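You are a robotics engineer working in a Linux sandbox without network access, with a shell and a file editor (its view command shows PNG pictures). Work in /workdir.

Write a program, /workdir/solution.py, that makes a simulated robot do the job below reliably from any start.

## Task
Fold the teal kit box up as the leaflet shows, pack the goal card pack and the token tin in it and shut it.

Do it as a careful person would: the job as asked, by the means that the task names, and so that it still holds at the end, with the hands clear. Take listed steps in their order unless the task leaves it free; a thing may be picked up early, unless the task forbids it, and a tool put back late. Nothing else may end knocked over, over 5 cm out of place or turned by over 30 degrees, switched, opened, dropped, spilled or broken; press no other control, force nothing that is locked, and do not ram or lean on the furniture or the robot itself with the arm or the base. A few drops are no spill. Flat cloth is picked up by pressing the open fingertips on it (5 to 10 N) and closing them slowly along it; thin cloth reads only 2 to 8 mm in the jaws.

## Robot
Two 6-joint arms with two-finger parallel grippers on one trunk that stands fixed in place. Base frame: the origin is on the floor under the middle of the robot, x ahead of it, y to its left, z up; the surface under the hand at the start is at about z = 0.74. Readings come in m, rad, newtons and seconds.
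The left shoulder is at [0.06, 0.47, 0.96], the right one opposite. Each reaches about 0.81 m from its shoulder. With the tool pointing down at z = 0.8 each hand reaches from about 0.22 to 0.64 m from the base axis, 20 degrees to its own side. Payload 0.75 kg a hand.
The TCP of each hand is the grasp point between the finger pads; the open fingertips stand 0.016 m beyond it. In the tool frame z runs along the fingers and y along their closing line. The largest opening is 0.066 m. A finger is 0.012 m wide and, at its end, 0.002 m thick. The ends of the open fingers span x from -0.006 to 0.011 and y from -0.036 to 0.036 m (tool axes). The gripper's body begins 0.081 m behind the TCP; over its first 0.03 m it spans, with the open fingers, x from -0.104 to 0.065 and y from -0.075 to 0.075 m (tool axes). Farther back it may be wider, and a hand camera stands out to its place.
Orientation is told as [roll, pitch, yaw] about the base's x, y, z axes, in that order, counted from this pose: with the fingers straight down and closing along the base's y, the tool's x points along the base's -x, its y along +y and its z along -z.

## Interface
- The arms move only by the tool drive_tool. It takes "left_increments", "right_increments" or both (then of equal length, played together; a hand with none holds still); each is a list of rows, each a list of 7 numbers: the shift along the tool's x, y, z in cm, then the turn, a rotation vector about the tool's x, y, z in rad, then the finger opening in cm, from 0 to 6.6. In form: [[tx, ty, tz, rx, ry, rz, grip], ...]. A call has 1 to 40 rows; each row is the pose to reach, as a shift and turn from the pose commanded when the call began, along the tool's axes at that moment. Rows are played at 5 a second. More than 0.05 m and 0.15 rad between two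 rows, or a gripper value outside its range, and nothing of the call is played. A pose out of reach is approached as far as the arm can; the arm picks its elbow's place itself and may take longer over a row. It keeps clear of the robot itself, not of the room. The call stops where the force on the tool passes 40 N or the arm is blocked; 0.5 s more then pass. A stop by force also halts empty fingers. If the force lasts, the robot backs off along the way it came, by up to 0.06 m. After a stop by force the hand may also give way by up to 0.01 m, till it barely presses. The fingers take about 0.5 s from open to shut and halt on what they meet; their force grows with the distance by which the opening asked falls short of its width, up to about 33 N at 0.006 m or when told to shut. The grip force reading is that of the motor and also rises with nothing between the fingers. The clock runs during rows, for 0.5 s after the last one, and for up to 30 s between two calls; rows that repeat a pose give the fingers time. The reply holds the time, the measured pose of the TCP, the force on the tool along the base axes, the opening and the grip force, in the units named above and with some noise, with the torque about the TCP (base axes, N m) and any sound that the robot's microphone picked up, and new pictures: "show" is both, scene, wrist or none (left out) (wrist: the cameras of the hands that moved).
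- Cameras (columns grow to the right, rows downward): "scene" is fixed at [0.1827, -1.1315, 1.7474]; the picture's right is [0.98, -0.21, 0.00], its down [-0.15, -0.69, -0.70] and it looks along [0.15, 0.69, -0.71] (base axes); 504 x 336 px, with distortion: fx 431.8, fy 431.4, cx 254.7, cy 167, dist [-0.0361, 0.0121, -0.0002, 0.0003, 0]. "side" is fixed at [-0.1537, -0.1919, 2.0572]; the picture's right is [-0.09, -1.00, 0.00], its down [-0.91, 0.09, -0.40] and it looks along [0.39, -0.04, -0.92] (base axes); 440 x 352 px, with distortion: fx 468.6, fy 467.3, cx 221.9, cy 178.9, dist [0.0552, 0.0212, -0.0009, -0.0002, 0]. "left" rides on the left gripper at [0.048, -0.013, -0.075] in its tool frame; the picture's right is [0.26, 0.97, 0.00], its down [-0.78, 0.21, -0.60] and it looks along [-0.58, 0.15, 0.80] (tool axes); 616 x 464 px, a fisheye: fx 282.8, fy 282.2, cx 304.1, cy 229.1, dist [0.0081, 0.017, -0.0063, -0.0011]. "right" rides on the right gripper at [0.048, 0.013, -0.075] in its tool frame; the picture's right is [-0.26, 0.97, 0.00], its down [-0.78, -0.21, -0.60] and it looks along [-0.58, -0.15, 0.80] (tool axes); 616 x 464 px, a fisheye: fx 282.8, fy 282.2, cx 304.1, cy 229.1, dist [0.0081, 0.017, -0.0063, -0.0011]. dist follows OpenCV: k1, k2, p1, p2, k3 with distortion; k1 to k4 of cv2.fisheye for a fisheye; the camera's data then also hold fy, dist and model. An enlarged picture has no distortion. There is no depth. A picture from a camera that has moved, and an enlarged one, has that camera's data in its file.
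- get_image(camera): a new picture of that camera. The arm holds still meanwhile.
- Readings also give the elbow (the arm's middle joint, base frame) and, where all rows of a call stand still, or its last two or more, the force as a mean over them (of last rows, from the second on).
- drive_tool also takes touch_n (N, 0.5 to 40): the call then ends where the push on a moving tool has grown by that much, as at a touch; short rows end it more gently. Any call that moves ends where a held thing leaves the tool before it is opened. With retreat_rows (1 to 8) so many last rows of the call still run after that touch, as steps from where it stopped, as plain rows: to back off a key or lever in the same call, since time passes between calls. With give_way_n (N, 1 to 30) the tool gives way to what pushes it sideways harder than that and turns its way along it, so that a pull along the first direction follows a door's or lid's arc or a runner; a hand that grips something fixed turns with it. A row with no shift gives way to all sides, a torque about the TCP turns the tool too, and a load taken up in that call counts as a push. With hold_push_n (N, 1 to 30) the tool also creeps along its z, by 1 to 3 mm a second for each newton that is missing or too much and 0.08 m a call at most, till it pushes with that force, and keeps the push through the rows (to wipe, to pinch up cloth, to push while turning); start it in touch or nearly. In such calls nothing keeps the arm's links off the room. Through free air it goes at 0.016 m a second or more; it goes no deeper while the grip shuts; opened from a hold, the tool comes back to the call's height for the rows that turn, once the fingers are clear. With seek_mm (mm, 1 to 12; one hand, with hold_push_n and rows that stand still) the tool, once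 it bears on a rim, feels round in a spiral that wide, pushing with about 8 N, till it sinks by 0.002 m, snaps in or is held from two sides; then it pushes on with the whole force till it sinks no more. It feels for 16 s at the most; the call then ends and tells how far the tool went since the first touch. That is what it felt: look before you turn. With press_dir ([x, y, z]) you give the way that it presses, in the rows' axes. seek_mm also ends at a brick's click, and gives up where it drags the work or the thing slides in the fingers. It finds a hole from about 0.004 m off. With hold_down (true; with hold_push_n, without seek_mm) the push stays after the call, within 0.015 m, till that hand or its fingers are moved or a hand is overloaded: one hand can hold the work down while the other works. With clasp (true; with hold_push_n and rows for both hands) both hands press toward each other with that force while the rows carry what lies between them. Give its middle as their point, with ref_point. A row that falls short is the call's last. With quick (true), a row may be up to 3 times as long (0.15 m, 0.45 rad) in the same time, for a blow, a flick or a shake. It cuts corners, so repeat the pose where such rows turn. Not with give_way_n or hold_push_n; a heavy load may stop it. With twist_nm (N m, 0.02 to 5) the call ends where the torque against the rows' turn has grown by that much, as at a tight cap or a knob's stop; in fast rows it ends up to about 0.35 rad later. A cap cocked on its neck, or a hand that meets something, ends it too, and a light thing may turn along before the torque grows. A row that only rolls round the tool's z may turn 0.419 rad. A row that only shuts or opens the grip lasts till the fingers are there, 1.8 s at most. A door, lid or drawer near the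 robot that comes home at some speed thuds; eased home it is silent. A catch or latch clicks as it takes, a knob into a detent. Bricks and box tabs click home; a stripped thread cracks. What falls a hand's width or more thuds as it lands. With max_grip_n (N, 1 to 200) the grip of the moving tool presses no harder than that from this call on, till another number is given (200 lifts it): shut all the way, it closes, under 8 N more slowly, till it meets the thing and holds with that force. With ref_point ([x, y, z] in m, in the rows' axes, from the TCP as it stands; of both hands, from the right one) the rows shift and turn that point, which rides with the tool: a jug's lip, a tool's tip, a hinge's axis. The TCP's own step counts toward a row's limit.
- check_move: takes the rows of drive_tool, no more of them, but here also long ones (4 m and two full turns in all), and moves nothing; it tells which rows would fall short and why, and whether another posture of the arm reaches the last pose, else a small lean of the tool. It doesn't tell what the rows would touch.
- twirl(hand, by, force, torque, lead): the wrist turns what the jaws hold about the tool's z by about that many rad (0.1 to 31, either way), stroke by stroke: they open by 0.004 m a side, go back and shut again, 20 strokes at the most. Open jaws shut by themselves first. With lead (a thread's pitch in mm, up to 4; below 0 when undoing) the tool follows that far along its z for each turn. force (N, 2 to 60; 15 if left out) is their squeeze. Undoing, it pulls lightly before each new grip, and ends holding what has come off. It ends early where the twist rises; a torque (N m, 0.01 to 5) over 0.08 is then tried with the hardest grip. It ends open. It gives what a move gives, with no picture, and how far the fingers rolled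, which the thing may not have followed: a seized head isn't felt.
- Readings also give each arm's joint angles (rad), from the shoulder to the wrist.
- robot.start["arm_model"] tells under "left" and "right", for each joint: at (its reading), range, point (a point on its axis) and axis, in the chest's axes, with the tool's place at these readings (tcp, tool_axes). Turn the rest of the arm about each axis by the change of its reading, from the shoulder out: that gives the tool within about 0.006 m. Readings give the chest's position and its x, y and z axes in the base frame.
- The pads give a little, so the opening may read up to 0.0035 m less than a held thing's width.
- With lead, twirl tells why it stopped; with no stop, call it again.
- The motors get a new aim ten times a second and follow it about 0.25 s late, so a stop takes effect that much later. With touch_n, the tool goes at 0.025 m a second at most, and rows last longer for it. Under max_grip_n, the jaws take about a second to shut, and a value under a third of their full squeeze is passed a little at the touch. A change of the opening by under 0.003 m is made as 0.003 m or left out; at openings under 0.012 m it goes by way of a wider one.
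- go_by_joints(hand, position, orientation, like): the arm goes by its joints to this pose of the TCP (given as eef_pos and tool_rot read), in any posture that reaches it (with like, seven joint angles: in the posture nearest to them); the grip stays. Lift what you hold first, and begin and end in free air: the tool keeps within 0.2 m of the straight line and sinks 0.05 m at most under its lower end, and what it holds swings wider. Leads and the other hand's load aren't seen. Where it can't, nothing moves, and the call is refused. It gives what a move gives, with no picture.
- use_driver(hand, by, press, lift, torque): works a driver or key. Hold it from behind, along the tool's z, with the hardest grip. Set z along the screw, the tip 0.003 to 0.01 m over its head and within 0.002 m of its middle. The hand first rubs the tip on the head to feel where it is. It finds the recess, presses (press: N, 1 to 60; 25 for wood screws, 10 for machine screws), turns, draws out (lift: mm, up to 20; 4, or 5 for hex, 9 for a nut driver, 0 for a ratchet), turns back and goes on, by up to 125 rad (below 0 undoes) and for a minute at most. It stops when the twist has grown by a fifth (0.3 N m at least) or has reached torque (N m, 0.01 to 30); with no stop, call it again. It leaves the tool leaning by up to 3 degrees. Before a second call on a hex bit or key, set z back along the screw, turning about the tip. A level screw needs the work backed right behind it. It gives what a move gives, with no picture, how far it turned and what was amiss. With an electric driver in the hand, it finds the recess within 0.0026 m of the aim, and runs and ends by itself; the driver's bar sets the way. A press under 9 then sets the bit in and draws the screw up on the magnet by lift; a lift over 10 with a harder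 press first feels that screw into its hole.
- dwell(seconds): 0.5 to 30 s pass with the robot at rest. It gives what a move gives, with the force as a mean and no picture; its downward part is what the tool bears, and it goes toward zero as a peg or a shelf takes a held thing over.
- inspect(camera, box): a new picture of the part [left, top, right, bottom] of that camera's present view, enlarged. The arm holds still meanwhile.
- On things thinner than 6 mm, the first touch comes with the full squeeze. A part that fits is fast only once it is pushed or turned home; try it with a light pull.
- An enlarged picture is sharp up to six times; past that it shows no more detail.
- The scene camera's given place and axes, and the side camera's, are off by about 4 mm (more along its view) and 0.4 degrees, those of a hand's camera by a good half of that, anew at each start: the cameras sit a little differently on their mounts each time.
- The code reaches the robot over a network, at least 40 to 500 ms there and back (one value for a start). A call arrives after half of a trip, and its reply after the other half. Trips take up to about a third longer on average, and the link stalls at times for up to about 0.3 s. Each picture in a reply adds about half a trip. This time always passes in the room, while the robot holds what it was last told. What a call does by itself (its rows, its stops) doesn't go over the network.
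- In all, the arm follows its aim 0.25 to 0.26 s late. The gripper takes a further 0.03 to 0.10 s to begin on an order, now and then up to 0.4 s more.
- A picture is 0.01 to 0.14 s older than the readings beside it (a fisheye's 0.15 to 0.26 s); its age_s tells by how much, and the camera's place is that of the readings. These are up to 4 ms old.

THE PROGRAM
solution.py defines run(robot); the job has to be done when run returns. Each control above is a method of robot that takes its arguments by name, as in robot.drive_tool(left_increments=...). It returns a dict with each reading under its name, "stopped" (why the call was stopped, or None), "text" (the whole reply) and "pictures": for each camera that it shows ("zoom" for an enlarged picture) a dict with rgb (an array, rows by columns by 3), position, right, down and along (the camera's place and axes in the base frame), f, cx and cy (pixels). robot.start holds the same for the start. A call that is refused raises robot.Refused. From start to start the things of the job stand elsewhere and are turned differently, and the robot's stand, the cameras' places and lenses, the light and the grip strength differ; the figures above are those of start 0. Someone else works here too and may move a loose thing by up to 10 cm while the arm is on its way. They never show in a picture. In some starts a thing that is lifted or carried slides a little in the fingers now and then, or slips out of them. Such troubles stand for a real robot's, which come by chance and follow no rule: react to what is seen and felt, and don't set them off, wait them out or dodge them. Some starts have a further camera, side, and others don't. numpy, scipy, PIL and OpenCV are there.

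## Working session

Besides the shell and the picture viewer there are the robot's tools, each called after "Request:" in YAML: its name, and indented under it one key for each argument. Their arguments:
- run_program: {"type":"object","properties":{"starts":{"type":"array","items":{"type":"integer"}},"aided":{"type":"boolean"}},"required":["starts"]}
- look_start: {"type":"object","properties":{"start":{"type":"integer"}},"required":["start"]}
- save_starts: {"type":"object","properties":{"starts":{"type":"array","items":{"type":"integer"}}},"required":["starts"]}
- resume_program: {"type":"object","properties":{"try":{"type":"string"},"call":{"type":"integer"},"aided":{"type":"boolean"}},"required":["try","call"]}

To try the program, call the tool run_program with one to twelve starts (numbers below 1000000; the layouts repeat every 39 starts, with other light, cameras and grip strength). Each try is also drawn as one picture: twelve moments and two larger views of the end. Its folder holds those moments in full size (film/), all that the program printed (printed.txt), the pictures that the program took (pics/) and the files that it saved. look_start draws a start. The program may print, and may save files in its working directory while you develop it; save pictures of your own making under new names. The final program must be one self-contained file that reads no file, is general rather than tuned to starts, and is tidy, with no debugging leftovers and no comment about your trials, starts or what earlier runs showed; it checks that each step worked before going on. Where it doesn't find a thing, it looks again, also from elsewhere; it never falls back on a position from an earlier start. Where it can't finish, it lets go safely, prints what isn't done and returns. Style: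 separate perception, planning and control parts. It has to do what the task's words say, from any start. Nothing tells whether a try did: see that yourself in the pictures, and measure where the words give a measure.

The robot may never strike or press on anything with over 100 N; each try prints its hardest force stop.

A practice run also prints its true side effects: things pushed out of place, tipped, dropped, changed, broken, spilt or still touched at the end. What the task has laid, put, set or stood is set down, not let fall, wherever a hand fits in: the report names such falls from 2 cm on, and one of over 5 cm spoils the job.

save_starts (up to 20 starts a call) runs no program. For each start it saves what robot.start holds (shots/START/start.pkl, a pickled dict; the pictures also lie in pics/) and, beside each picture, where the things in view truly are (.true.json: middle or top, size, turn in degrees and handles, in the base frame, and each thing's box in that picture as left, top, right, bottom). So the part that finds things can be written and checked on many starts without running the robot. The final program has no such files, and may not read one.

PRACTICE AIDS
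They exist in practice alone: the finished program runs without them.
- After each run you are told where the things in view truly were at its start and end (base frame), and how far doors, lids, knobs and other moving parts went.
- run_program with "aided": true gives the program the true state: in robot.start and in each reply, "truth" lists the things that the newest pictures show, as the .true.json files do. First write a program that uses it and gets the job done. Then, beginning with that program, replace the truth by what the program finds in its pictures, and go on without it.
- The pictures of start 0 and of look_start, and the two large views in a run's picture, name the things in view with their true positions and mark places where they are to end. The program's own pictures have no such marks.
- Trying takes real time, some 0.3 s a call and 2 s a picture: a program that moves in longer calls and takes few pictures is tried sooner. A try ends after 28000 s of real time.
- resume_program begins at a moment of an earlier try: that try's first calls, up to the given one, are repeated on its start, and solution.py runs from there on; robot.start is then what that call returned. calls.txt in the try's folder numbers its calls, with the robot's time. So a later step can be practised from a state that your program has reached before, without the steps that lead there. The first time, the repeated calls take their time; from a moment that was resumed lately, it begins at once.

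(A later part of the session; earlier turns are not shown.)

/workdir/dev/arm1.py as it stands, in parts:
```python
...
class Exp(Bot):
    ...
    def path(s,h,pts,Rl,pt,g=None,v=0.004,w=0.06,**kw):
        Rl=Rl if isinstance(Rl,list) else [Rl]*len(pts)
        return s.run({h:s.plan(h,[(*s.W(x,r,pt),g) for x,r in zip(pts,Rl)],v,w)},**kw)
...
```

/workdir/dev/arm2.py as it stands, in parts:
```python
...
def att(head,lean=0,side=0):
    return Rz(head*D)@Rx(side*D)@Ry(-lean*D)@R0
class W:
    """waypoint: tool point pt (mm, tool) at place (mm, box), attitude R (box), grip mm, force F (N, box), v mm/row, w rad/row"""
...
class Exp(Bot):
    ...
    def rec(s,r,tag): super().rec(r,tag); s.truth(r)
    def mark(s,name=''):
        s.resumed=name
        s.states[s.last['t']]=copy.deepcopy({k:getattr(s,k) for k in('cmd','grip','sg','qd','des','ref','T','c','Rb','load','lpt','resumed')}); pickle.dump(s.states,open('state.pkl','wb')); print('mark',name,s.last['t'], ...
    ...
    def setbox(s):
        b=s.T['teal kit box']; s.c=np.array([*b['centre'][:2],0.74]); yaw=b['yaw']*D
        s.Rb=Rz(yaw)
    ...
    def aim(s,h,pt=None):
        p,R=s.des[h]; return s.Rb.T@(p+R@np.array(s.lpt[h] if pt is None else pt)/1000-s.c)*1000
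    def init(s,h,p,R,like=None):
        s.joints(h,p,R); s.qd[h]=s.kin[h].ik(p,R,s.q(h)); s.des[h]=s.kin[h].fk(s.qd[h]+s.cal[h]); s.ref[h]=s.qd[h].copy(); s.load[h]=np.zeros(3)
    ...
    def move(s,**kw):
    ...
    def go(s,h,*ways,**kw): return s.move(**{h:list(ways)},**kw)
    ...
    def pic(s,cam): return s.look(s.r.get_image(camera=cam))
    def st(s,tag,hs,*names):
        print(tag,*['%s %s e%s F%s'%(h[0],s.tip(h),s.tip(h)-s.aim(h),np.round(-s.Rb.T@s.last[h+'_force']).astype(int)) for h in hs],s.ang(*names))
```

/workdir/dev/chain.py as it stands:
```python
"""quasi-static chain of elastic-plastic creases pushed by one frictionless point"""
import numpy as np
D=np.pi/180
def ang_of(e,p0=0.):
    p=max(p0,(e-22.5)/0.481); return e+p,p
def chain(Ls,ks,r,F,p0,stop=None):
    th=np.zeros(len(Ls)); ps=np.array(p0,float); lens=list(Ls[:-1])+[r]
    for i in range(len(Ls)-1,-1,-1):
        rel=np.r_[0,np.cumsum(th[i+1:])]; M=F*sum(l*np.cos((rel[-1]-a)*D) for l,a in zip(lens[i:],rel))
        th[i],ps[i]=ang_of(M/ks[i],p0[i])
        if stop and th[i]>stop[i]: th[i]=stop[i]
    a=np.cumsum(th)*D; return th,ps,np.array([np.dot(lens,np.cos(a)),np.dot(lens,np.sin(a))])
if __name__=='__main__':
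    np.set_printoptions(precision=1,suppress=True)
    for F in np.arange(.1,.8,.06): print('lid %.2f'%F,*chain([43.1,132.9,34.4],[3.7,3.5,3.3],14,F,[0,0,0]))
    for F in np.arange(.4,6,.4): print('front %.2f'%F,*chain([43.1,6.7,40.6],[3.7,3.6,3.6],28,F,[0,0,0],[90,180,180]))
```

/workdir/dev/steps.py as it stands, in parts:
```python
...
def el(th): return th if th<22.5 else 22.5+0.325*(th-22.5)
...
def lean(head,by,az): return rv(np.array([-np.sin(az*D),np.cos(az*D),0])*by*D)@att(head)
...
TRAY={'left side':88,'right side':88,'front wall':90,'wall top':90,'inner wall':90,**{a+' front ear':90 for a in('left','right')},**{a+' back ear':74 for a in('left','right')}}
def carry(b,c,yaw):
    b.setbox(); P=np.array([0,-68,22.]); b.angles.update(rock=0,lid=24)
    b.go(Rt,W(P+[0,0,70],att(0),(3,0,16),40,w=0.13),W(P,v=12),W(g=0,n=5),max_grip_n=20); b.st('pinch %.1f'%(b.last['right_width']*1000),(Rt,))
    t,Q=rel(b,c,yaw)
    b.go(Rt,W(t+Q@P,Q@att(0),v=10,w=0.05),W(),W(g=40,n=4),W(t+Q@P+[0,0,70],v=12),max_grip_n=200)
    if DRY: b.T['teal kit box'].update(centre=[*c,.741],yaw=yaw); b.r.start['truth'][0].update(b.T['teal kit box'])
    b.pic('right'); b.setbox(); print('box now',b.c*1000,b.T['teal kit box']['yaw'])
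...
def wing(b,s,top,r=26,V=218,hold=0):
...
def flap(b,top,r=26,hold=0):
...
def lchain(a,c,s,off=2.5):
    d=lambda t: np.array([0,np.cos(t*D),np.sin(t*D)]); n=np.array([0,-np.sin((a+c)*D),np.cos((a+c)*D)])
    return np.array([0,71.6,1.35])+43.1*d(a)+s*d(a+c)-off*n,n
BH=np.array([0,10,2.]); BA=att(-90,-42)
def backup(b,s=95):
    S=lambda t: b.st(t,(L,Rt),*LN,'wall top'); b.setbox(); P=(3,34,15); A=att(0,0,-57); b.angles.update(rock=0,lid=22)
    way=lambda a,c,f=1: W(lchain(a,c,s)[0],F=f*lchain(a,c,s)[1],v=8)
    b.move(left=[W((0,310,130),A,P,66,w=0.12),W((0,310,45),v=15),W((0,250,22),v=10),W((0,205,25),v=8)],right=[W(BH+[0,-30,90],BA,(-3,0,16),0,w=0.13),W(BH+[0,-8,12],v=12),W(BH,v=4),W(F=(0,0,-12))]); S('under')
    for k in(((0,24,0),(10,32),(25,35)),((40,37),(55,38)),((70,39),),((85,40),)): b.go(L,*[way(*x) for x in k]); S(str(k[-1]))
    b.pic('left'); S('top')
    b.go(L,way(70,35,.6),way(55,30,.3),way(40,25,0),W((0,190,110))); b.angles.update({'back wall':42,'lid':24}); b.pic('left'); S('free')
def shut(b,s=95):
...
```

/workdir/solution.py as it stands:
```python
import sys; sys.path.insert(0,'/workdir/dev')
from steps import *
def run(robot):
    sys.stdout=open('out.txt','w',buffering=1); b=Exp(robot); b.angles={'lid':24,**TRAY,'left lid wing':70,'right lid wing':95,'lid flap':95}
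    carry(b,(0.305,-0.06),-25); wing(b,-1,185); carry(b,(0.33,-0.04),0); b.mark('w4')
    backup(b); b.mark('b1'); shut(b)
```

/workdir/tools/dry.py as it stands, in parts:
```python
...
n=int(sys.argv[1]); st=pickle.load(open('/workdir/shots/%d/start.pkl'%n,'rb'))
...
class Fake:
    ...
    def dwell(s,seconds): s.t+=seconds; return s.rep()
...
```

```bash
cd /workdir; cat dev/arm0.py; echo -----; cat dev/model.py; echo -----; cat tools/dry.py; echo ----; cat tools/last.sh; ls runs | tail -5; ls runs/039_start0
```

```text
from base import *
JI=[0,1,3,4,5,6]
class Kin:
    def __init__(s,m,chest):
        s.at=np.array(m['at'])[JI]; s.pt=np.array(m['point'])[JI]+chest; s.ax=np.array(m['axis'])[JI]
        s.ax/=np.linalg.norm(s.ax,axis=1,keepdims=True)
        s.rng=np.array(m['range'])[JI]; s.tcp=np.array(m['tcp'])+chest
        U,_,V=np.linalg.svd(np.array(m['tool_axes']).T); s.R=U@V
    def fk(s,q,jac=False):
        R=np.eye(3); t=np.zeros(3); A=[];P=[]
        for i in range(6):
            a=s.ax[i]; A.append(R@a); P.append(R@s.pt[i]+t)
            K=np.array([[0,-a[2],a[1]],[a[2],0,-a[0]],[-a[1],a[0],0]]); d=q[i]-s.at[i]
            Q=np.eye(3)+np.sin(d)*K+(1-np.cos(d))*K@K
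            t=t+R@(s.pt[i]-Q@s.pt[i]); R=R@Q
        p=R@s.tcp+t; Rt=R@s.R
        if not jac: return p,Rt
        A=np.array(A);P=np.array(P)
        return p,Rt,np.vstack([np.cross(A,p-P).T,A.T]),P
    def ik(s,p,R,q):
        q=np.array(q,float)
        for _ in range(40):
            a,B,J,_=s.fk(q,True); e=np.r_[p-a,logr(R@B.T)]
            if np.abs(e).max()<1e-6: break
            d=np.linalg.solve(J.T@J+1e-6*np.eye(6),J.T@e); q+=d*min(1,0.5/np.abs(d).max())
        return q
class Bot:
    def __init__(s,robot):
        s.r=robot; st=robot.start; s.log=[]
        s.kin={h:Kin(st['arm_model'][h],np.array([0,0,0.96])) for h in('left','right')}
        s.cmd={}; s.grip={h:0.066 for h in s.kin}; s.last=st
    def q(s,h): return np.array(s.last[h+'_joint angles'])[JI]
    def pose(s,h): return np.array(s.last[h+'_eef_pos']),rot_of(s.last[h+'_tool_rot'])
    def rec(s,r,tag):
        s.last=r; s.log.append(dict(tag=tag,cmd={h:(c[0].copy(),c[1].copy()) for h,c in s.cmd.items()},r={k:v for k,v in r.items() if k!='pictures'}))
    def joints(s,h,p,R):
        r=s.r.go_by_joints(hand=h,position=list(map(float,p)),orientation=rpy_of(R).tolist()); s.cmd[h]=(np.array(p,float),R); s.rec(r,'j'); return r
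    def rows(s,paths,**kw):
        a={}
        for h,path in paths.items():
            p0,Rc=s.cmd[h]
            a[h+'_increments']=[[*map(float,Rc.T@(p-p0)*100),*map(float,logr(Rc.T@R)),float(g*100)] for p,R,g in path]
        r=s.r.drive_tool(**a,**kw)
        for h,path in paths.items(): s.cmd[h]=(np.array(path[-1][0]),path[-1][1]); s.grip[h]=path[-1][2]
        s.rec(r,'d'); return r
    def line(s,h,p,R,g=None,v=0.02,w=0.08,n=None):
        p0,Rc=s.cmd[h]; d=logr(Rc.T@R); g=s.grip[h] if g is None else g
        n=n or int(max(1,np.ceil(max(np.linalg.norm(p-p0)/v,np.linalg.norm(d)/w))))
        return [(p0+(p-p0)*(i/n),Rc@rv(d*i/n),g) for i in range(1,n+1)]
    def save(s): pickle.dump((s.r.start['arm_model'],s.log),open('log.pkl','wb'))
-----
from base import *
from scipy.spatial import cKDTree
HT=1.35
def _mir(P): return [(-u,v) for u,v in P[::-1]]
def _sym(P): return P+_mir(P)
# name: parent, hinge point (u,v), outward direction, outline (mm, flat, counter-clockwise)
PAN={'floor':(None,None,None,_sym([(84,-71.6),(84,71.6)])),
 'front wall':('floor',(0,-71.6),(0,-1),_sym([(84,-114.7),(84,-71.6)])),
 'wall top':('front wall',(0,-114.7),(0,-1),_sym([(81.5,-121.4),(81.5,-114.7)])),
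 'inner wall':('wall top',(0,-121.4),(0,-1),_sym([(78.5,-162),(81.5,-121.4)])),
 'back wall':('floor',(0,71.6),(0,1),_sym([(84,71.6),(84,114.7)])),
 'lid':('back wall',(0,114.7),(0,1),_sym([(79.7,114.7),(79.7,247.6)])),
 'lid flap':('lid',(0,247.6),(0,1),_sym([(74.5,247.6),(63,282)]))}
for n,s in(('right',1),('left',-1)):
    f=(lambda P:P) if s>0 else _mir
    PAN[n+' side']=('floor',(84*s,0),(s,0),f([(84,-68.2),(127.2,-68.2),(127.2,68.2),(84,68.2)]))
    PAN[n+' front ear']=(n+' side',(0,-68.2),(0,-1),f([(86.8,-123.5),(115,-123.5),(125,-107),(125,-68.2),(86.8,-68.2)]))
    PAN[n+' back ear']=(n+' side',(0,68.2),(0,1),f([(86.8,68.2),(125,68.2),(125,100),(115,117.5),(86.8,117.5)]))
    PAN[n+' lid wing']=('lid',(79.6*s,0),(s,0),f([(79.6,120.5),(88,123),(98,131),(108,144),(114.5,158),(114.5,227),(79.6,240.5)]))
def frames(ang):
    Q=Rx(-ang.get('rock',0)*D); p=np.array([0,114.7,0]); T={'floor':(Q,p-Q@p)}
    for n,(par,hp,o,_) in PAN.items():
        if par:
            R,t=T[par]; Q=rv(np.array([o[1],-o[0],0.])*ang.get(n,0)*D); p=np.array([*hp,HT]); T[n]=(R@Q,t+R@(p-Q@p))
    return T
def _hull(A,B,n=3.):
    A,B=np.array(A,float),np.array(B,float); out=[]
    for t in np.linspace(0,1,int(np.linalg.norm(A.mean(0)-B.mean(0))/n)+2):
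        P=A+(B-A)*t
        for i in range(4):
            a,b=P[i],P[(i+1)%4]; k=int(np.linalg.norm(a-b)/n)+1; out+=[a+(b-a)*j/k for j in range(k)]
    return np.array(out)
def _q(x0,x1,y0,y1,z): return [(x0,y0,z),(x1,y0,z),(x1,y1,z),(x0,y1,z)]
FING=np.vstack([_hull(_q(-3,9,0,2,16),_q(-26,30,6,25,-48)),_hull(_q(-26,30,6,25,-48),_q(-19,19,7,25,-74),5)])
BODY=np.vstack([_hull(_q(-15,21,-75,75,-74),_q(-15,21,-75,75,-98),6),_hull(_q(43,65,-24,24,-70),_q(20,65,-24,24,-92),6),_hull(_q(-40,13,-25,25,-86),_q(-40,13,-25,25,-133),8),_hull(_q(-110,-95,-25,25,-97),_q(-110,-40,-25,25,-137),8),_hull(_q(-33,33,-33,33,-133),_q(-33,33,-33,33,-220),10)])
def hand(w): return {'f+':FING+[0,w/2,0],'f-':FING*[1,-1,1]-[0,w/2,0],'body':BODY}
def pdist(X,T,n):
    R,t=T[n]; Y=(X-t)@R; P=np.array(PAN[n][3],float); E=np.roll(P,-1,0)-P; N=np.c_[E[:,1],-E[:,0]]/np.linalg.norm(E,axis=1)[:,None]
    d=(Y[:,:2]@N.T-(P*N).sum(1)).max(1); z=np.abs(Y[:,2]-HT)-HT
    return np.where((d<0)&(z<0),np.maximum(d,z),np.hypot(np.maximum(d,0),np.maximum(z,0))).min()
def draw(ang,hands,view,size=420,scale=0.9,ctr=(0,40,50)):
    """orthographic sketch; view=(azimuth, elevation); hands: list of (p mm, R, w) in the box frame"""
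    a,e=view[0]*D,view[1]*D; d=np.array([np.cos(a)*np.cos(e),np.sin(a)*np.cos(e),np.sin(e)]); r=np.array([-np.sin(a),np.cos(a),0]); up=np.cross(d,r)
    px=lambda X: np.round(np.c_[(X-ctr)@r,-(X-ctr)@up]*scale+size/2).astype(np.int32)
    im=np.full((size,size,3),255,np.uint8); T=frames(ang)
    for n,(R,t) in T.items():
        P=np.c_[PAN[n][3],np.full(len(PAN[n][3]),HT)]@R.T+t; cv2.polylines(im,[px(P)],True,(130,130,0),1,cv2.LINE_AA)
    for (p,R,w),c in zip(hands,((0,0,200),(200,0,0))):
        q=px(np.vstack(list(hand(w).values()))@R.T+p); ok=((q>=0)&(q<size)).all(1); im[q[ok,1],q[ok,0]]=c
    return im
-----
import sys,os,runpy; sys.path.insert(0,'/workdir/dev')
from arm0 import *
n=int(sys.argv[1]); st=pickle.load(open('/workdir/shots/%d/start.pkl'%n,'rb'))
tr={}
for c in('scene','side','left','right'):
    for t in json.load(open('/workdir/shots/%d/pics/000_%s.true.json'%(n,c)))['things']: tr[t['name']]=t
for k in('left side','right side','left back ear','right back ear','left front ear','right front ear','front wall','wall top','inner wall','back wall','lid','lid flap','left lid wing','right lid wing'): tr.setdefault('teal kit box '+k,dict(name='teal kit box '+k,now=0.))
st['truth']=list(tr.values())
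class Fake:
    class Refused(Exception): pass
    def __init__(s):
        s.start=st; s.kin={h:Kin(st['arm_model'][h],np.array([0,0,.96])) for h in('left','right')}; s.t=st['t']; s.n=0
        s.q={h:np.array(st[h+'_joint angles'])[JI] for h in s.kin}; s.w={h:.066 for h in s.kin}
    def rep(s,pics={}):
        s.n+=1; r=dict(t=s.t,stopped=None,text='',pictures=pics,truth=st['truth'])
        for h in s.kin:
            p,R=s.kin[h].fk(s.q[h]); q=np.zeros(7); q[JI]=s.q[h]
            r.update({h+'_eef_pos':p.tolist(),h+'_tool_rot':rpy_of(R).tolist(),h+'_joint angles':q.tolist(),h+'_width':max(s.w[h],float(os.environ.get('W',0.06))),h+'_finger_force':0,h+'_force':[0,0,0]})
        return r
    def go_by_joints(s,hand,position,orientation,like=None):
        s.q[hand]=s.kin[hand].ik(np.array(position),rot_of(orientation),s.q[hand] if like is None else np.array(like)[JI]); s.t+=2; return s.rep()
    def drive_tool(s,**k):
        for h in s.kin:
            rows=k.get(h+'_increments')
            if not rows: continue
            assert len(rows)<=40; p0,R0_=s.kin[h].fk(s.q[h]); pp,RR=p0,R0_
            for r in rows:
                p=p0+R0_@np.array(r[:3])/100; R=R0_@rv(r[3:6]); assert np.linalg.norm(p-pp)<=.05 and np.linalg.norm(logr(RR.T@R))<=.15,('step',h,np.linalg.norm(p-pp),np.linalg.norm(logr(RR.T@R))); pp,RR=p,R
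                s.q[h]=s.kin[h].ik(p,R,s.q[h]); s.w[h]=r[6]/100; assert 0<=r[6]<=6.6001
            T=len(rows)/5+.5
        s.t+=T; return s.rep()
    def dwell(s,seconds): s.t+=seconds; return s.rep()
    def get_image(s,camera): return s.rep({camera:st['pictures'][camera]})
    def inspect(s,camera,box): return s.rep({'zoom':st['pictures'][camera]})
if len(sys.argv)>2:
    S=pickle.load(open('/workdir/dev/state.pkl','rb')); t=[k for k in S if S[k]['resumed']==sys.argv[2]][-1]; st['t']=t; st['truth']=[dict(v) for v in S[t]['T'].values()]+[v for k,v in tr.items() if k.replace('teal kit box ','') not in S[t]['T']]
    K={h:Kin(st['arm_model'][h],np.array([0,0,.96])) for h in('left','right')}
    for h in K: q=np.zeros(7); q[JI]=K[h].ik(*S[t]['cmd'][h],S[t]['qd'][h]); st[h+'_joint angles']=q.tolist()
os.makedirs('/tmp/dry',exist_ok=True); os.chdir('/tmp/dry'); f=Fake(); out=sys.stdout
runpy.run_path('/workdir/solution.py')['run'](f); print('dry ok',f.n,'calls',round(f.t),'s',file=out)
----
#!/bin/bash
d=$(ls -d /workdir/runs/* | tail -1); cat $d/out.txt; tail -5 $d/printed.txt
035_start0
036_start0
037_start0
038_start0
039_start0
calls.txt
film
film.png
log.pkl
out.txt
pics
printed.txt
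solution.py
```

```bash
cd /workdir; tools/last.sh | sed 's/ l \[[^]]*\] e\[[^]]*\] F\[[^]]*\]//g' | cut -c1-190; cat dev/flatfit.py; nproc; free -g
```

```text
resume 468.7 468.7
pinch 8.4 r [  0.1 -70.5  19.5] e[ 0.1 -2.5 -2.5] F[ 1  0 -4]  box 0 -3 2 y3 t0
box now [305. -62. 740.] -25.0
under r [ -0.4 151.5  95.3] e[-0.4  1.5  0.3] F[ 1  2 -3] l=23.0 bw=-0.5 llw=69.8 rlw=95.3 lf=94.6 box 3 -4 2 y-26 t0
held r [ -0.2 167.6   1.9] e[-0.2  0.9 -0.1] F[ -1   1 -12] l=19.6 bw=-1.1 llw=69.9 rlw=95.3 lf=94.6 box 3 3 39 y-26 t19
30 res [0. 0. 0.] r [ -0.1 167.9   1.9] e[-0.1  1.2 -0.1] F[ -3 -12 -14] l=19.6 bw=-1.1 llw=69.9 rlw=95.3 lf=94.6 box 2 2 39 y-26 t19
45 res [ 1.1 -1.4  0.8] r [ -0.4 168.4   2. ] e[-0.4  1.7  0. ] F[ -1  -2 -13] l=19.6 bw=-1.1 llw=69.9 rlw=95.3 lf=94.6 box 2 2 39 y-26 t19
60 res [ 2.1 -2.6  1.8] r [ -0.4 167.7   2. ] e[-0.4  1.  -0. ] F[ -2 -13 -13] l=19.6 bw=-1.1 llw=69.9 rlw=95.3 lf=94.6 box 2 2 39 y-26 t19
75 res [ 2.5 -3.7  1.7] r [ -0.4 167.7   2. ] e[-0.4  1.  -0. ] F[ -2  -6 -13] l=19.6 bw=-1.1 llw=71.4 rlw=95.3 lf=94.6 box 2 2 39 y-26 t19
90 res [ 2.2 -4.3  1.2] r [ -0.1 167.7   2. ] e[-0.1  1.  -0. ] F[ -1  -3 -12] l=19.6 bw=-1.1 llw=85.8 rlw=95.3 lf=94.6 box 2 2 39 y-26 t19
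110 res [ 1.6 -4.7  0.9] r [ -0.2 167.2   1.3] e[-0.2  0.5 -0.7] F[ -2   2 -13] l=19.6 bw=-1.1 llw=106.9 rlw=95.3 lf=94.6 box 2 2 39 y-26 t19
130 res [ 0.5 -4.9  0.6] r [ -0.1 167.8   2. ] e[-0.1  1.1  0. ] F[ -2   1 -13] l=19.6 bw=-1.1 llw=126.5 rlw=95.3 lf=94.6 box 2 2 39 y-26 t19
150 res [ 0.5 -5.   0.3] r [ -0.1 167.8   2. ] e[-0.1  1.1  0. ] F[ -2  -1 -14] l=19.6 bw=-1.1 llw=137.1 rlw=95.3 lf=102.1 box 2 2 39 y-26 t19
165 res [ 1.3 -2.8 -0.1] r [ -0.2 167.9   2.5] e[-0.2  1.2  0.5] F[ -2  -2 -13] l=19.6 bw=-1.1 llw=148.8 rlw=95.3 lf=123.0 box 2 2 39 y-26 t19
180 res [ 3.6 -1.2  0.6] r [  1.1 167.1   1.3] e[ 1.1  0.4 -0.7] F[ -3 -11 -14] l=19.6 bw=-1.1 llw=167.3 rlw=95.3 lf=142.4 box 1 2 39 y-27 t19
!! 501.4 stopped in row 1 (left hand): the force on the tool passed its limit a ['stopped in row 1 (left hand): the force on the tool passed its limit at 40 N (the readings are from after th
from base import *
from scipy.ndimage import map_coordinates
HALF=[(0,-162.0),(28,-162.0),(30,-164.7),(61,-164.7),(63,-162.0),(78.5,-162.0),(81.5,-121.4),(81.5,-114.7),(84,-114.7),(84,-72),(86.8,-69),(86.8,-123.5),(115,-123.5),(125,-107),(125,-69),(127.2,-68.2),(127.2,68.2),(125,69),(125,100),(115,117.5),(86.8,117.5),(86.8,69),(84,72),(84,114.7),(79.8,114.7),(79.8,120.5),(88,123),(98,131),(108,144),(114.5,158),(114.5,227),(79.8,240.5),(79.8,247.5),(74.5,247.5),(63,282),(0,282)]
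OUT=np.array(HALF+[(-u,v) for u,v in HALF[-2:0:-1]])/1000
def samples(P,step=0.004):
    pts=[];nr=[];idx=[]
    for i in range(len(P)):
        a,b=P[i],P[(i+1)%len(P)]; L=np.linalg.norm(b-a)
        if L<0.008: continue
        m=(a+b)/2
        if 0.083<abs(m[0])<0.088 and 0.07<abs(m[1])<0.12: continue
        n=max(1,int(L/step))
        for t in (np.arange(n)+.5)/n:
            pts.append(a+(b-a)*t); d=(b-a)/L; nr.append([d[1],-d[0]]); idx.append(i)
    return np.array(pts),np.array(nr),np.array(idx)
def teal(rgb):
    f=cv2.GaussianBlur(rgb.astype(np.float32),(0,0),0.7); 
    return (0.5*(f[...,1]+f[...,2])-f[...,0])/(f.mean(-1)+12)
def fit(pic,c,yaw,show=None,ranges=(40,20,10,5,3,3)):
    pts,nr,idx=samples(OUT); Rb=Rz(yaw)
    X=np.c_[pts,np.zeros(len(pts))]@Rb.T+[c[0],c[1],0.7427]; N=np.c_[nr,np.zeros(len(pts))]@Rb.T
    T=teal(pic['rgb']); H,W=T.shape; f=pic['rgb'].astype(np.float32)
    Lin=cv2.GaussianBlur(0.5*(f[...,1]+f[...,2])-f[...,0],(0,0),0.7)
    Rc=camR(pic); pc=pic['position'].copy()
    for rg in ranges:
        pr=lambda Y,x=np.zeros(6): proj_cam(pic,(Y-pc-x[:3])@(rv(x[3:])@Rc))
        uv=pr(X); t=pr(X+np.cross([0,0,1],N)*1e-3)-uv; n=np.c_[t[:,1],-t[:,0]]; n/=np.linalg.norm(n,axis=1,keepdims=True)
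        n*=np.sign(((pr(X+N*1e-3)-uv)*n).sum(1))[:,None]
        s=np.arange(-rg-4,rg+4.01,0.5); Q=uv[:,None]+s[None,:,None]*n[:,None]
        smp=lambda I: map_coordinates(I,[Q[...,1],Q[...,0]],order=1,cval=np.nan)
        v=smp(T); l=smp(Lin)
        g=(l[:,7:-9]-l[:,9:-7]); ok=(v[:,:-16]>0.25)&(v[:,16:]<-0.12)
        g=np.where(ok,g,0); k=g.argmax(1); good=g.max(1)>3; k=np.clip(k,1,g.shape[1]-2); I=np.arange(len(k))
        den=g[I,k-1]-2*g[I,k]+g[I,k+1]; off=np.where(den<-1e-6,0.5*(g[I,k-1]-g[I,k+1])/np.minimum(den,-1e-6),0)
        d=s[8:-8][k]+0.5*np.clip(off,-1,1); tgt=uv+d[:,None]*n
        x=np.zeros(6)
        for it in range(6):
            res=lambda x: ((pr(X[good],x)-tgt[good])*n[good]).sum(1)
            r=res(x); J=np.stack([(res(x+e*1e-5)-r)/1e-5 for e in np.eye(6)],1)
            w=1/(1+(r/max(0.7,rg/4))**2); P=np.diag([1/0.03**2]*3+[1/0.1**2]*3)*max(1,rg/3)**2
            Hs=J.T@(J*w[:,None])+P; x-=np.linalg.solve(Hs,J.T@(w*r)+P@x)
        pc=pc+x[:3]; Rc=rv(x[3:])@Rc
    if show is not None:
        im=pic['rgb'][...,::-1].copy(); 
        for a,o in zip(proj_cam(pic,(X-pc)@Rc),good): cv2.circle(im,tuple(int(round(z)) for z in a),1,(0,255,0) if o else (0,0,255),-1)
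        show.append(im)
    pxmm=np.abs(((pr(X+N*1e-3)-pr(X))*n).sum(1))
    return pc,Rc,int(good.sum()),float(np.median(np.abs(r))),np.sqrt(np.diag(np.linalg.inv(Hs))),(idx[good],-r/pxmm[good])
2
               total        used        free      shared  buff/cache   available
Mem:               3           0           3           0           0           3
Swap:              0           0           0
```

```bash
cd /workdir; grep -n "" runs/036_start0/calls.txt | sed -n '160,166p'; cp runs/036_start0/state.pkl dev/; cat > solution.py <<'E'
import sys; sys.path.insert(0,'/workdir/dev')
from steps import *
def run(robot):
    sys.stdout=open('out.txt','w',buffering=1); b=Exp(robot); b.angles={'lid':24,**TRAY}
    b.init(L,*b.des[L])
    carry(b,(0.305,-0.06),-25); wing(b,-1,180); carry(b,(0.32,-0.06),2); b.mark('w1')
    wing(b,1,160); b.mark('w2'); flap(b,170); carry(b,(0.33,-0.04),0); b.mark('w4')
    backup(b); b.mark('b1'); shut(b)
E
W=0.01 python3 tools/dry.py 0 moved; grep CLEAR /tmp/dry/out.txt
```

```text
160:160 337.5 s drive_tool
161:161 341.1 s drive_tool
162:162 346.1 s drive_tool
163:163 351.7 s drive_tool
164:164 351.8 s get_image
165:165 356.9 s drive_tool
166:166 360.9 s drive_tool
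dry ok 89 calls 515 s
   CLEAR 485.7 {'l-lid': -1, 'l-lid flap': -1} 
   CLEAR 494.3 {'l-lid': 11, 'l-lid flap': -1} 
   CLEAR 496.5 {'l-lid flap': 11} 
   CLEAR 497.6 {'l-lid flap': 4} 
   CLEAR 498.7 {'l-lid flap': 0} 
   CLEAR 500.5 {'l-lid': 9, 'l-lid flap': 0, 'l-right lid wing': 11} 
   CLEAR 501.9 {'l-lid': 9, 'l-lid flap': -1, 'l-right lid wing': 11} 
```

Request:
resume_program:
  try: "036_start0"
  call: 163
  aided: true

```text
start 0: the program ran to its end; ended at 529 s after 89 calls; force stops 0; side effects: none; picture: runs/040_start0/film.png
truly, at the start (base frame, m): teal kit box middle [0.326, -0.105, 0.741], turned -3.0 degrees; goal card pack middle [0.554, -0.119, 0.749], turned -78.0 degrees; teal kit box inside top [0.326, -0.103, 0.743], turned -3.0 degrees; token tin middle [0.527, 0.025, 0.749], turned -111.0 degrees; teal kit box inner wall middle [0.319, -0.247, 0.741], turned to 0.0 degrees (shut 90.0, open 0.0); teal kit box wall top middle [0.32, -0.223, 0.741], turned to -0.0 degrees (shut 90.0, open 0.0); teal kit box front wall middle [0.321, -0.198, 0.741], turned to -0.0 degrees (shut 90.0, open 0.0); teal kit box right front ear middle [0.426, -0.206, 0.741], turned to -0.0 degrees (shut 90.0, open 0.0); teal kit box lid middle [0.336, 0.076, 0.741], turned to 0.0 degrees (shut 90.0, open 0.0); teal kit box back wall middle [0.331, -0.012, 0.741], turned to -0.0 degrees (shut 90.0, open 0.0); teal kit box left front ear middle [0.216, -0.194, 0.741], turned to -0.0 degrees (shut 90.0, open 0.0); teal kit box right lid wing middle [0.432, 0.074, 0.741], turned to 0.0 degrees (shut 90.0, open 0.0); box leaflet middle [0.529, -0.475, 0.873], turned -90.0 degrees; teal kit box right back ear middle [0.436, -0.018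, 0.741], turned to 0.0 degrees (shut 90.0, open 0.0); teal kit box lid flap middle [0.34, 0.159, 0.741], turned to 0.0 degrees (shut 90.0, open 0.0); teal kit box left lid wing middle [0.241, 0.084, 0.741], turned to 0.0 degrees (shut 90.0, open 0.0)
truly, at the end (base frame, m): teal kit box middle [0.324, -0.234, 0.741], turned 0.0 degrees; goal card pack middle [0.554, -0.119, 0.749], turned -78.0 degrees; teal kit box inside top [0.324, -0.232, 0.743], turned 0.0 degrees; token tin middle [0.527, 0.025, 0.749], turned -111.0 degrees; teal kit box lid flap middle [0.325, -0.051, 0.866], turned to 85.2 degrees (shut 90.0, open 0.0); teal kit box lid middle [0.325, -0.079, 0.802], turned to 40.7 degrees (shut 90.0, open 0.0); teal kit box right lid wing middle [0.405, -0.091, 0.814], turned to 85.9 degrees (shut 90.0, open 0.0); teal kit box right back ear middle [0.385, -0.161, 0.764], turned to 77.2 degrees (shut 90.0, open 0.0); teal kit box left lid wing middle [0.246, -0.089, 0.814], turned to 93.3 degrees (shut 90.0, open 0.0); teal kit box back wall middle [0.324, -0.141, 0.746], turned to 11.2 degrees (shut 90.0, open 0.0); teal kit box left back ear middle [0.263, -0.159, 0.764], turned to 75.6 degrees (shut 90.0, open 0.0); teal kit box right side middle [0.409, -0.234, 0.763], turned to 88.1 degrees (shut 90.0, open 0.0); teal kit box left side middle [0.239, -0.233, 0.763], turned to 88.2 degrees (shut 90.0, open 0.0); teal kit box wall top middle [0.323, -0.302, 0.786], turned to 73.1 degrees (shut 90.0, open 0.0); teal kit box inner wall middle [0.323, -0.299, 0.765], turned to 105.5 degrees (shut 90.0, open 0.0); teal kit box front wall middle [0.323, -0.306, 0.763], turned to 89.6 degrees (shut 90.0, open 0.0)
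truly, parts that move: teal kit box inner wall turns from 90 (shut) to 0 (open) degrees: 0 at the start, 0 to 105.7 on the way, 105.5 at the end; teal kit box wall top turns from 90 (shut) to 0 (open) degrees: -0 at the start, -0 to 80.9 on the way, 73.1 at the end; teal kit box front wall turns from 90 (shut) to 0 (open) degrees: -0 at the start, -0 to 89.9 on the way, 89.6 at the end; teal kit box right front ear turns from 90 (shut) to 0 (open) degrees: -0 at the start, -0 to 89.6 on the way, 89.6 at the end; teal kit box lid turns from 90 (shut) to 0 (open) degrees: 0 at the start, 0 to 91.1 on the way, 40.7 at the end; teal kit box back wall turns from 90 (shut) to 0 (open) degrees: -0 at the start, -1.4 to 36.8 on the way, 11.2 at the end; teal kit box left front ear turns from 90 (shut) to 0 (open) degrees: -0 at the start, -0 to 89.8 on the way, 89.8 at the end; teal kit box right lid wing turns from 90 (shut) to 0 (open) degrees: 0 at the start, 0 to 160.2 on the way, 85.9 at the end
```

```bash
cd /workdir; tools/last.sh | cut -c1-230 | tail -28; tools/last.sh | grep -E "^(done|box now|top)" | sed 's/ [lr] \[[^]]*\] e\[[^]]*\] F\[[^]]*\]//g'
```

```text
170 res [-1.3 -4.9  0.6] l [ 32.6 222.9   6.2] e[-2.4  0.5 -2. ] F[ 5 -2 -9] r [-42.6 167.5   2.9] e[2.4 0.8 0.9] F[ -2  -3 -14] l=19.4 bw=-1.4 llw=93.4 rlw=86.7 lf=172.0 box -6 4 38 y2 t18
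170 res [-1.2 -5.7  0.9] l [ 34.2 222.1   7.1] e[-0.8 -0.3 -1.1] F[ 2 -1 -6] r [-42.6 167.5   2.9] e[2.4 0.8 0.9] F[ -2  -3 -16] l=19.4 bw=-1.4 llw=93.4 rlw=86.7 lf=172.0 box -6 4 38 y2 t18
top l [ 34.2 222.1   7.1] e[-0.8 -0.3 -1.1] F[ 2 -1 -6] r [-42.6 167.5   2.9] e[2.4 0.8 0.9] F[ -2  -3 -16] l=19.4 bw=-1.4 llw=93.4 rlw=86.7 lf=172.0 box -6 4 38 y2 t18
free l [ 34.8 288.7 130.6] e[-0.2 -1.3  0.6] F[0 0 5] r [-42.6 167.5   2.9] e[2.4 0.8 0.9] F[ -1  -2 -14] l=19.4 bw=-1.4 llw=93.4 rlw=86.7 lf=92.9 box -6 4 38 y2 t18
done l [ 35.8 289.3 131. ] e[ 0.8 -0.7  1. ] F[-1  1  4] r [-45.4 150.   98. ] e[-0.4  0.   3. ] F[-1 -3  4] l=21.9 bw=-1.3 llw=93.4 rlw=86.7 lf=92.9 box -6 -2 2 y2 t0
pinch 8.4 r [ -2.5 -69.3  20.3] e[-2.5 -1.3 -1.7] F[ 0 -1 -6]  box 0 -3 2 y2 t0
box now [333. -41. 740.] 0.0
mark w4 475.3 wall 105
under l [ -1.4 203.3  26. ] e[-1.4 -1.7  1. ] F[ 4 -2 -4] r [ 0.4 10.2  1.6] e[ 0.4  0.2 -0.4] F[  3   4 -17] l=26.5 bw=0.0 llw=93.4 rlw=86.7 lf=93.3 wt=73.2 box 0 -17 1 y0 t0
(25, 35) l [ -2.1 158.3 101.9] e[-2.1 -2.   1.3] F[-1 -1  6] r [ 0.3 10.1  1.5] e[ 0.3  0.1 -0.5] F[  2   3 -16] l=52.0 bw=7.2 llw=93.4? rlw=86.7? lf=93.1 wt=73.2 box 0 -17 1 y0 t0
(55, 38) l [ -1.3  93.3 132.6] e[-1.3 -0.5  1. ] F[ 4 -6 -1] r [-0.2 10.5  1.4] e[-0.2  0.5 -0.6] F[  3   4 -16] l=81.7 bw=11.5 llw=93.4? rlw=86.7? lf=93.1 wt=73.2 box 0 -17 1 y0 t0
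(70, 39) l [  3.7  60.6 131.7] e[ 3.7  2.8 -0.8] F[ 4 -9 -3] r [-0.2 10.5  1.4] e[-0.2  0.5 -0.6] F[  4   4 -16] l=91.1 bw=16.8 llw=93.4? rlw=86.7? lf=93.1 wt=73.2 box 0 -17 1 y0 t0
(85, 40) l [ 13.6  30.1 125.5] e[13.6  7.2  1.9] F[ 1 -8 -4] r [-0.3 10.4  1.3] e[-0.3  0.4 -0.7] F[  2   5 -16] l=85.4 bw=36.8 llw=93.4? rlw=86.7? lf=85.2 wt=73.2 box 0 -17 1 y0 t0
top l [ 13.6  30.1 125.5] e[13.6  7.2  1.9] F[ 1 -8 -4] r [-0.3 10.4  1.3] e[-0.3  0.4 -0.7] F[  2   5 -16] l=85.4 bw=36.8 llw=99.7 rlw=86.7? lf=85.2 wt=73.2 box 0 -17 1 y0 t0
free l [ -1.  189.2 110.6] e[-1.  -0.8  0.6] F[-5  4  4] r [-0.3 10.4  1.3] e[-0.3  0.4 -0.7] F[  2   3 -16] l=43.5 bw=13.1 llw=93.5 rlw=86.7? lf=85.2 wt=73.2 box 0 -17 1 y0 t0
mark b1 496.4 wall 124
up l [ 33.   55.5 130.3] e[33.  21.7  3. ] F[  4 -22  -9] r [ 8.7 22.   1.9] e[ 8.7 -5.  -0.1] F[  1   8 -17] l=83.0 bw=30.9 llw=93.5? rlw=86.0 lf=85.2 wt=73.2 box 7 -6 1 y-6 t0
out l [ -4.1  31.8 126.3] e[-4.1 -1.9 -1.1] F[ 4 -5 -2] r [ -0.1 -89.2 111.6] e[-0.1  0.8 -0.4] F[-4 -4  4] l=55.1 bw=17.8 llw=93.3 rlw=85.9 lf=85.2 wt=73.2 box -9 -119 1 y0 t0
(86, 45) l [ -3.   14.  116.2] e[-3.  -0.2 -1.4] F[ 4 -6 -2] r [ -0.7 -89.6 111.3] e[-0.7  0.4 -0.7] F[-5 -3  3] l=52.9 bw=16.9 llw=93.3 rlw=85.9 lf=85.2 wt=73.1 box -9 -141 1 y0 t0
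(88, 55) l [ -1.5  -1.7 102.5] e[-1.5 -0.5 -1.1] F[ 3 -6 -3] r [ -0.5 -89.5 112.1] e[-0.5  0.5  0.1] F[-4 -4  5] l=51.2 bw=15.5 llw=93.3 rlw=85.9 lf=85.2 wt=73.1 box -9 -158 1 y-1 t0
(88, 65) l [ -1.8 -10.1  88.5] e[-1.8  0.3 -1.3] F[ 3 -6 -4] r [ -0.5 -89.5 112.1] e[-0.5  0.5  0.1] F[-4 -3  4] l=49.8 bw=15.2 llw=93.3 rlw=85.9 lf=85.2 wt=73.1 box -9 -163 1 y0 t0
(88, 75) l [ -1.6 -16.2  72.5] e[-1.6  0.8 -2.1] F[ 4 -6 -4] r [ -0.8 -89.7 111.9] e[-0.8  0.3 -0.1] F[-4 -3  4] l=48.1 bw=14.6 llw=93.3 rlw=85.9 lf=85.2 wt=73.1 box -9 -166 1 y-1 t0
(89, 82) l [ -0.6 -20.   59.1] e[-0.6  1.1 -2.6] F[ 3 -6 -4] r [ -0.8 -89.7 111.9] e[-0.8  0.3 -0.1] F[-4 -3  4] l=45.6 bw=13.7 llw=93.3 rlw=85.9 lf=85.2 wt=73.1 box -9 -167 1 y-1 t0
(90, 88) l [ -0.6 -21.7  48.1] e[-0.6  1.5 -2.1] F[ 4 -6 -3] r [ -0.7 -89.6 112.7] e[-0.7  0.4  0.7] F[-3 -4  4] l=43.7 bw=13.2 llw=93.3 rlw=85.9 lf=85.2 wt=73.1 box -9 -168 1 y-1 t0
(90, 92) l [ -0.6 -21.3  41.3] e[-0.6  2.2 -2.3] F[ 3 -6 -4] r [ -0.7 -89.6 112.7] e[-0.7  0.4  0.7] F[-3 -2  3] l=42.6 bw=12.7 llw=93.3 rlw=85.9 lf=85.2 wt=73.1 box -9 -168 1 y-1 t0
press l [ -0.6 -17.8  32.1] e[ -0.6   5.7 -11.5] F[ 2 -2 -3] r [ -0.7 -89.6 112.7] e[-0.7  0.4  0.7] F[-4 -3  4] l=40.3 bw=11.6 llw=93.3 rlw=85.9 lf=85.2 wt=73.1 box -9 -168 1 y-1 t0
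free l [ -0.2  35.3 164.6] e[-0.2 -1.2  1. ] F[-6  6  4] r [ -1.2 -90.1 113. ] e[-1.2 -0.1  1. ] F[-2 -2  4] l=40.7 bw=11.2 llw=93.3 rlw=85.9 lf=85.2 wt=73.1 box -9 -176 1 y0 t0
later l [ -0.4  37.  165.4] e[-0.4  0.4  1.7] F[-4  4  3] r [ -1.2 -90.2 113.3] e[-1.2 -0.2  1.3] F[-2 -2  2] l=40.7 bw=11.2 llw=93.3 rlw=85.9 lf=85.2 wt=73.1 box -9 -176 1 y0 t0
box now [306. -63. 740.] -25.0
top l=19.4 bw=-1.3 llw=172.0 rlw=0.8 lf=1.3 box -3 5 38 y-29 t18
done l=21.6 bw=-1.3 llw=93.5 rlw=0.8 lf=1.3 box -2 0 2 y-28 t0
box now [319. -61. 740.] 2.0
top l=18.9 bw=-1.3 llw=93.4 rlw=160.2 lf=1.3 box 3 10 37 y5 t18
done l=21.7 bw=-1.3 llw=93.4 rlw=86.8 lf=1.3 box 2 4 2 y4 t0
top l=19.4 bw=-1.4 llw=93.4 rlw=86.7 lf=172.0 box -6 4 38 y2 t18
done l=21.9 bw=-1.3 llw=93.4 rlw=86.7 lf=92.9 box -6 -2 2 y2 t0
box now [333. -41. 740.] 0.0
top l=85.4 bw=36.8 llw=99.7 rlw=86.7? lf=85.2 wt=73.2 box 0 -17 1 y0 t0
```

View /workdir/runs/040_start0/film.png

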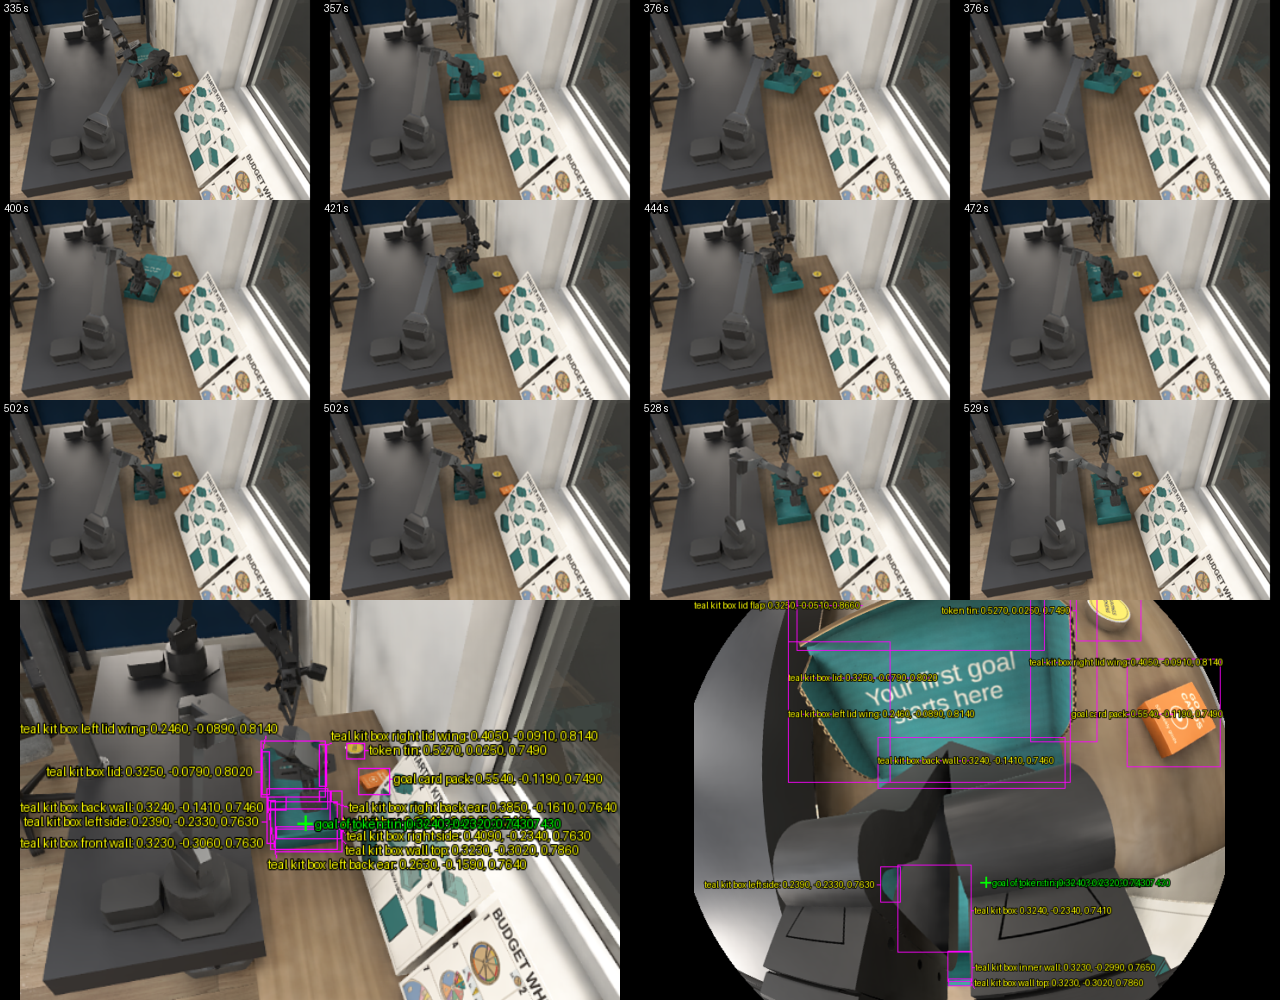

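```bash
cd /workdir; grep -n " 475.3 " runs/040_start0/calls.txt; cp runs/040_start0/state.pkl dev/; cat >> dev/steps.py <<'E'
def reear(b,s,top=168,r=34,z=28):
    name=('right' if s>0 else 'left')+' back ear'; S=lambda t: b.st(t,(L,Rt),name,name.split()[0]+' side'); b.setbox()
    H=np.array([s*84,68.2,z]); e=lambda t: np.array([-s*np.sin(t*D),np.cos(t*D),0]); n=lambda t: e(t+90)
    way=lambda t,f=1: W(H+r*e(t)-5*n(t),att(0 if t<100 else s*(t-100)*.6),(3,0,12),0,F=f*n(t)*1.1*el(max(t-50,0))/r,v=6,w=0.12)
    hold=np.array([0,-35,2.])
    b.move(right=[W(hold+[0,0,80],lean(0,28,-90),(3,0,16),0,w=0.13),W(hold+[0,0,10],v=15),W(hold,v=4),W(F=(0,0,-PRESS))],left=[W(H+r*e(55)+[0,0,90],att(0),(3,0,12),0,w=0.13)])
    b.go(L,way(55,0)); S('down')
    for ts in((70,85,100),(115,130,145),(155,top,top)): b.go(L,*map(way,ts)); S(str(ts[-1]))
    b.pic(L); S('top')
    b.go(L,way(140,.5),way(110,0),way(80,0),W(H+r*e(80)+[0,0,90])); b.pic(L); S('free')
def backup(b,s=112):
    S=lambda t: b.st(t,(L,Rt),*LN,'left back ear','right back ear'); b.setbox(); P=(3,34,15); A=att(0,0,-57); b.angles.update(rock=0,lid=22)
    way=lambda a,c,f=1: W(lchain(a,c,s)[0],F=f*lchain(a,c,s)[1],v=8)
    b.go(Rt,W(F=(0,0,0)),W((0,-35,60),v=12),W(BH+[0,-30,90],BA,(-3,0,16),0,w=0.13),W(BH+[0,-8,12],v=12),W(BH,v=4),W(F=(0,0,-12)))
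    b.go(L,W((0,200,150)),W((0,310,130),A,P,66,w=0.12),W((0,310,45),v=15),W((0,260,30),v=10),W((0,222,32),v=8)); S('under')
    for k in(((0,24,0),(10,32),(25,38)),((40,42),(55,44)),((70,45),),((85,46),),((94,47),)): b.go(L,*[way(*x) for x in k]); S(str(k[-1]))
    b.pic('left'); S('top')
    b.go(L,way(75,38,.6),way(60,32,.3),way(45,27,0),way(35,22,0)); b.angles.update({'back wall':48,'lid':26}); b.pic('left'); S('free')
    b.go(Rt,W(F=(0,0,0)),W(BH+[0,-10,15],v=6),W(BH+[0,-60,90],v=15),W((0,-110,90),att(-90,-25),(-3,0,16),66)); S('out')
def shut(b,s=105):
    S=lambda t: b.st(t,(L,Rt),*LN,'wall top'); b.setbox()
    way=lambda a,c,f=1.2: W(lchain(a,c,s)[0],att(0,0,-57+min(32,max(0,a+c-110)*.5)),F=f*lchain(a,c,s)[1],v=8)
    b.go(Rt,W((0,-85,20)),W((0,-77,6),v=6),W((0,-76,0),v=3),W(F=(0,0,-10))); S('block')
    b.go(L,way(40,24,0),way(50,28,.2),way(60,36,.5),way(70,44,.8)); S('up')
    for k in((78,50),(83,58),(85,66),(86,74),(87,82),(88,88),(90,91)): b.go(L,way(*k)); S(str(k))
    b.pic('right'); b.mark('s1'); b.go(L,W(F=(0,-3,-8))); S('press')
    b.go(L,W(F=(0,0,0)),W(b.aim(L)+[0,0,25],v=4),W(b.aim(L)+[0,60,120])); b.pic('right'); S('free')
    b.rec(b.r.dwell(seconds=10),'w'); b.pic('right'); b.pic('left'); S('later')
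E
cat > solution.py <<'E'
import sys; sys.path.insert(0,'/workdir/dev')
from steps import *
def run(robot):
    sys.stdout=open('out.txt','w',buffering=1); b=Exp(robot); b.angles={'lid':24,**TRAY,'left lid wing':90,'right lid wing':90,'lid flap':93}
    reear(b,1); reear(b,-1); b.mark('e')
    backup(b); b.mark('b1'); shut(b)
E
W=0.01 python3 tools/dry.py 0 w4; grep CLEAR /tmp/dry/out.txt
```

```text
227:227 475.3 s drive_tool
dry ok 43 calls 570 s
   CLEAR 484.2 {'hands': 6} row 5/6 left [ 65. -24. -79.] right [-15.  75. -74.]
   CLEAR 487.2 {'hands': 8} row 0/14 left [ 65. -13. -79.] right [-15.  75. -74.]
   CLEAR 499.0 {'hands': 3} row 5/6 left [-95. -25. -97.] right [-15.  75. -98.]
   CLEAR 502.0 {'hands': 4} row 0/14 left [-95.  -4. -97.] right [ -5.  75. -98.]
   CLEAR 529.5 {'hands': 1} row 2/4 left [-5. 37. 10.] right [ 65.   8. -83.]
   CLEAR 530.8 {'hands': 0} row 0/28 left [-5. 35. 10.] right [ 65.   8. -83.]
   CLEAR 543.7 {'l-lid': 1, 'l-lid flap': 2} 
   CLEAR 547.8 {'l-lid': 0, 'l-lid flap': -1} 
   CLEAR 549.1 {'l-lid flap': -1} 
   CLEAR 550.4 {'l-lid flap': 7} 
   CLEAR 552.6 {'hands': 1} row 2/3 left [ -5. -35.  10.] right [ 29.   8. -83.]
   CLEAR 553.7 {'hands': 2} row 1/2 left [ 16. -40.  -4.] right [ 29. -13. -83.]
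   CLEAR 554.6 {'hands': 1} row 0/2 left [ 15. -41.  -1.] right [ 21. -12. -79.]
```

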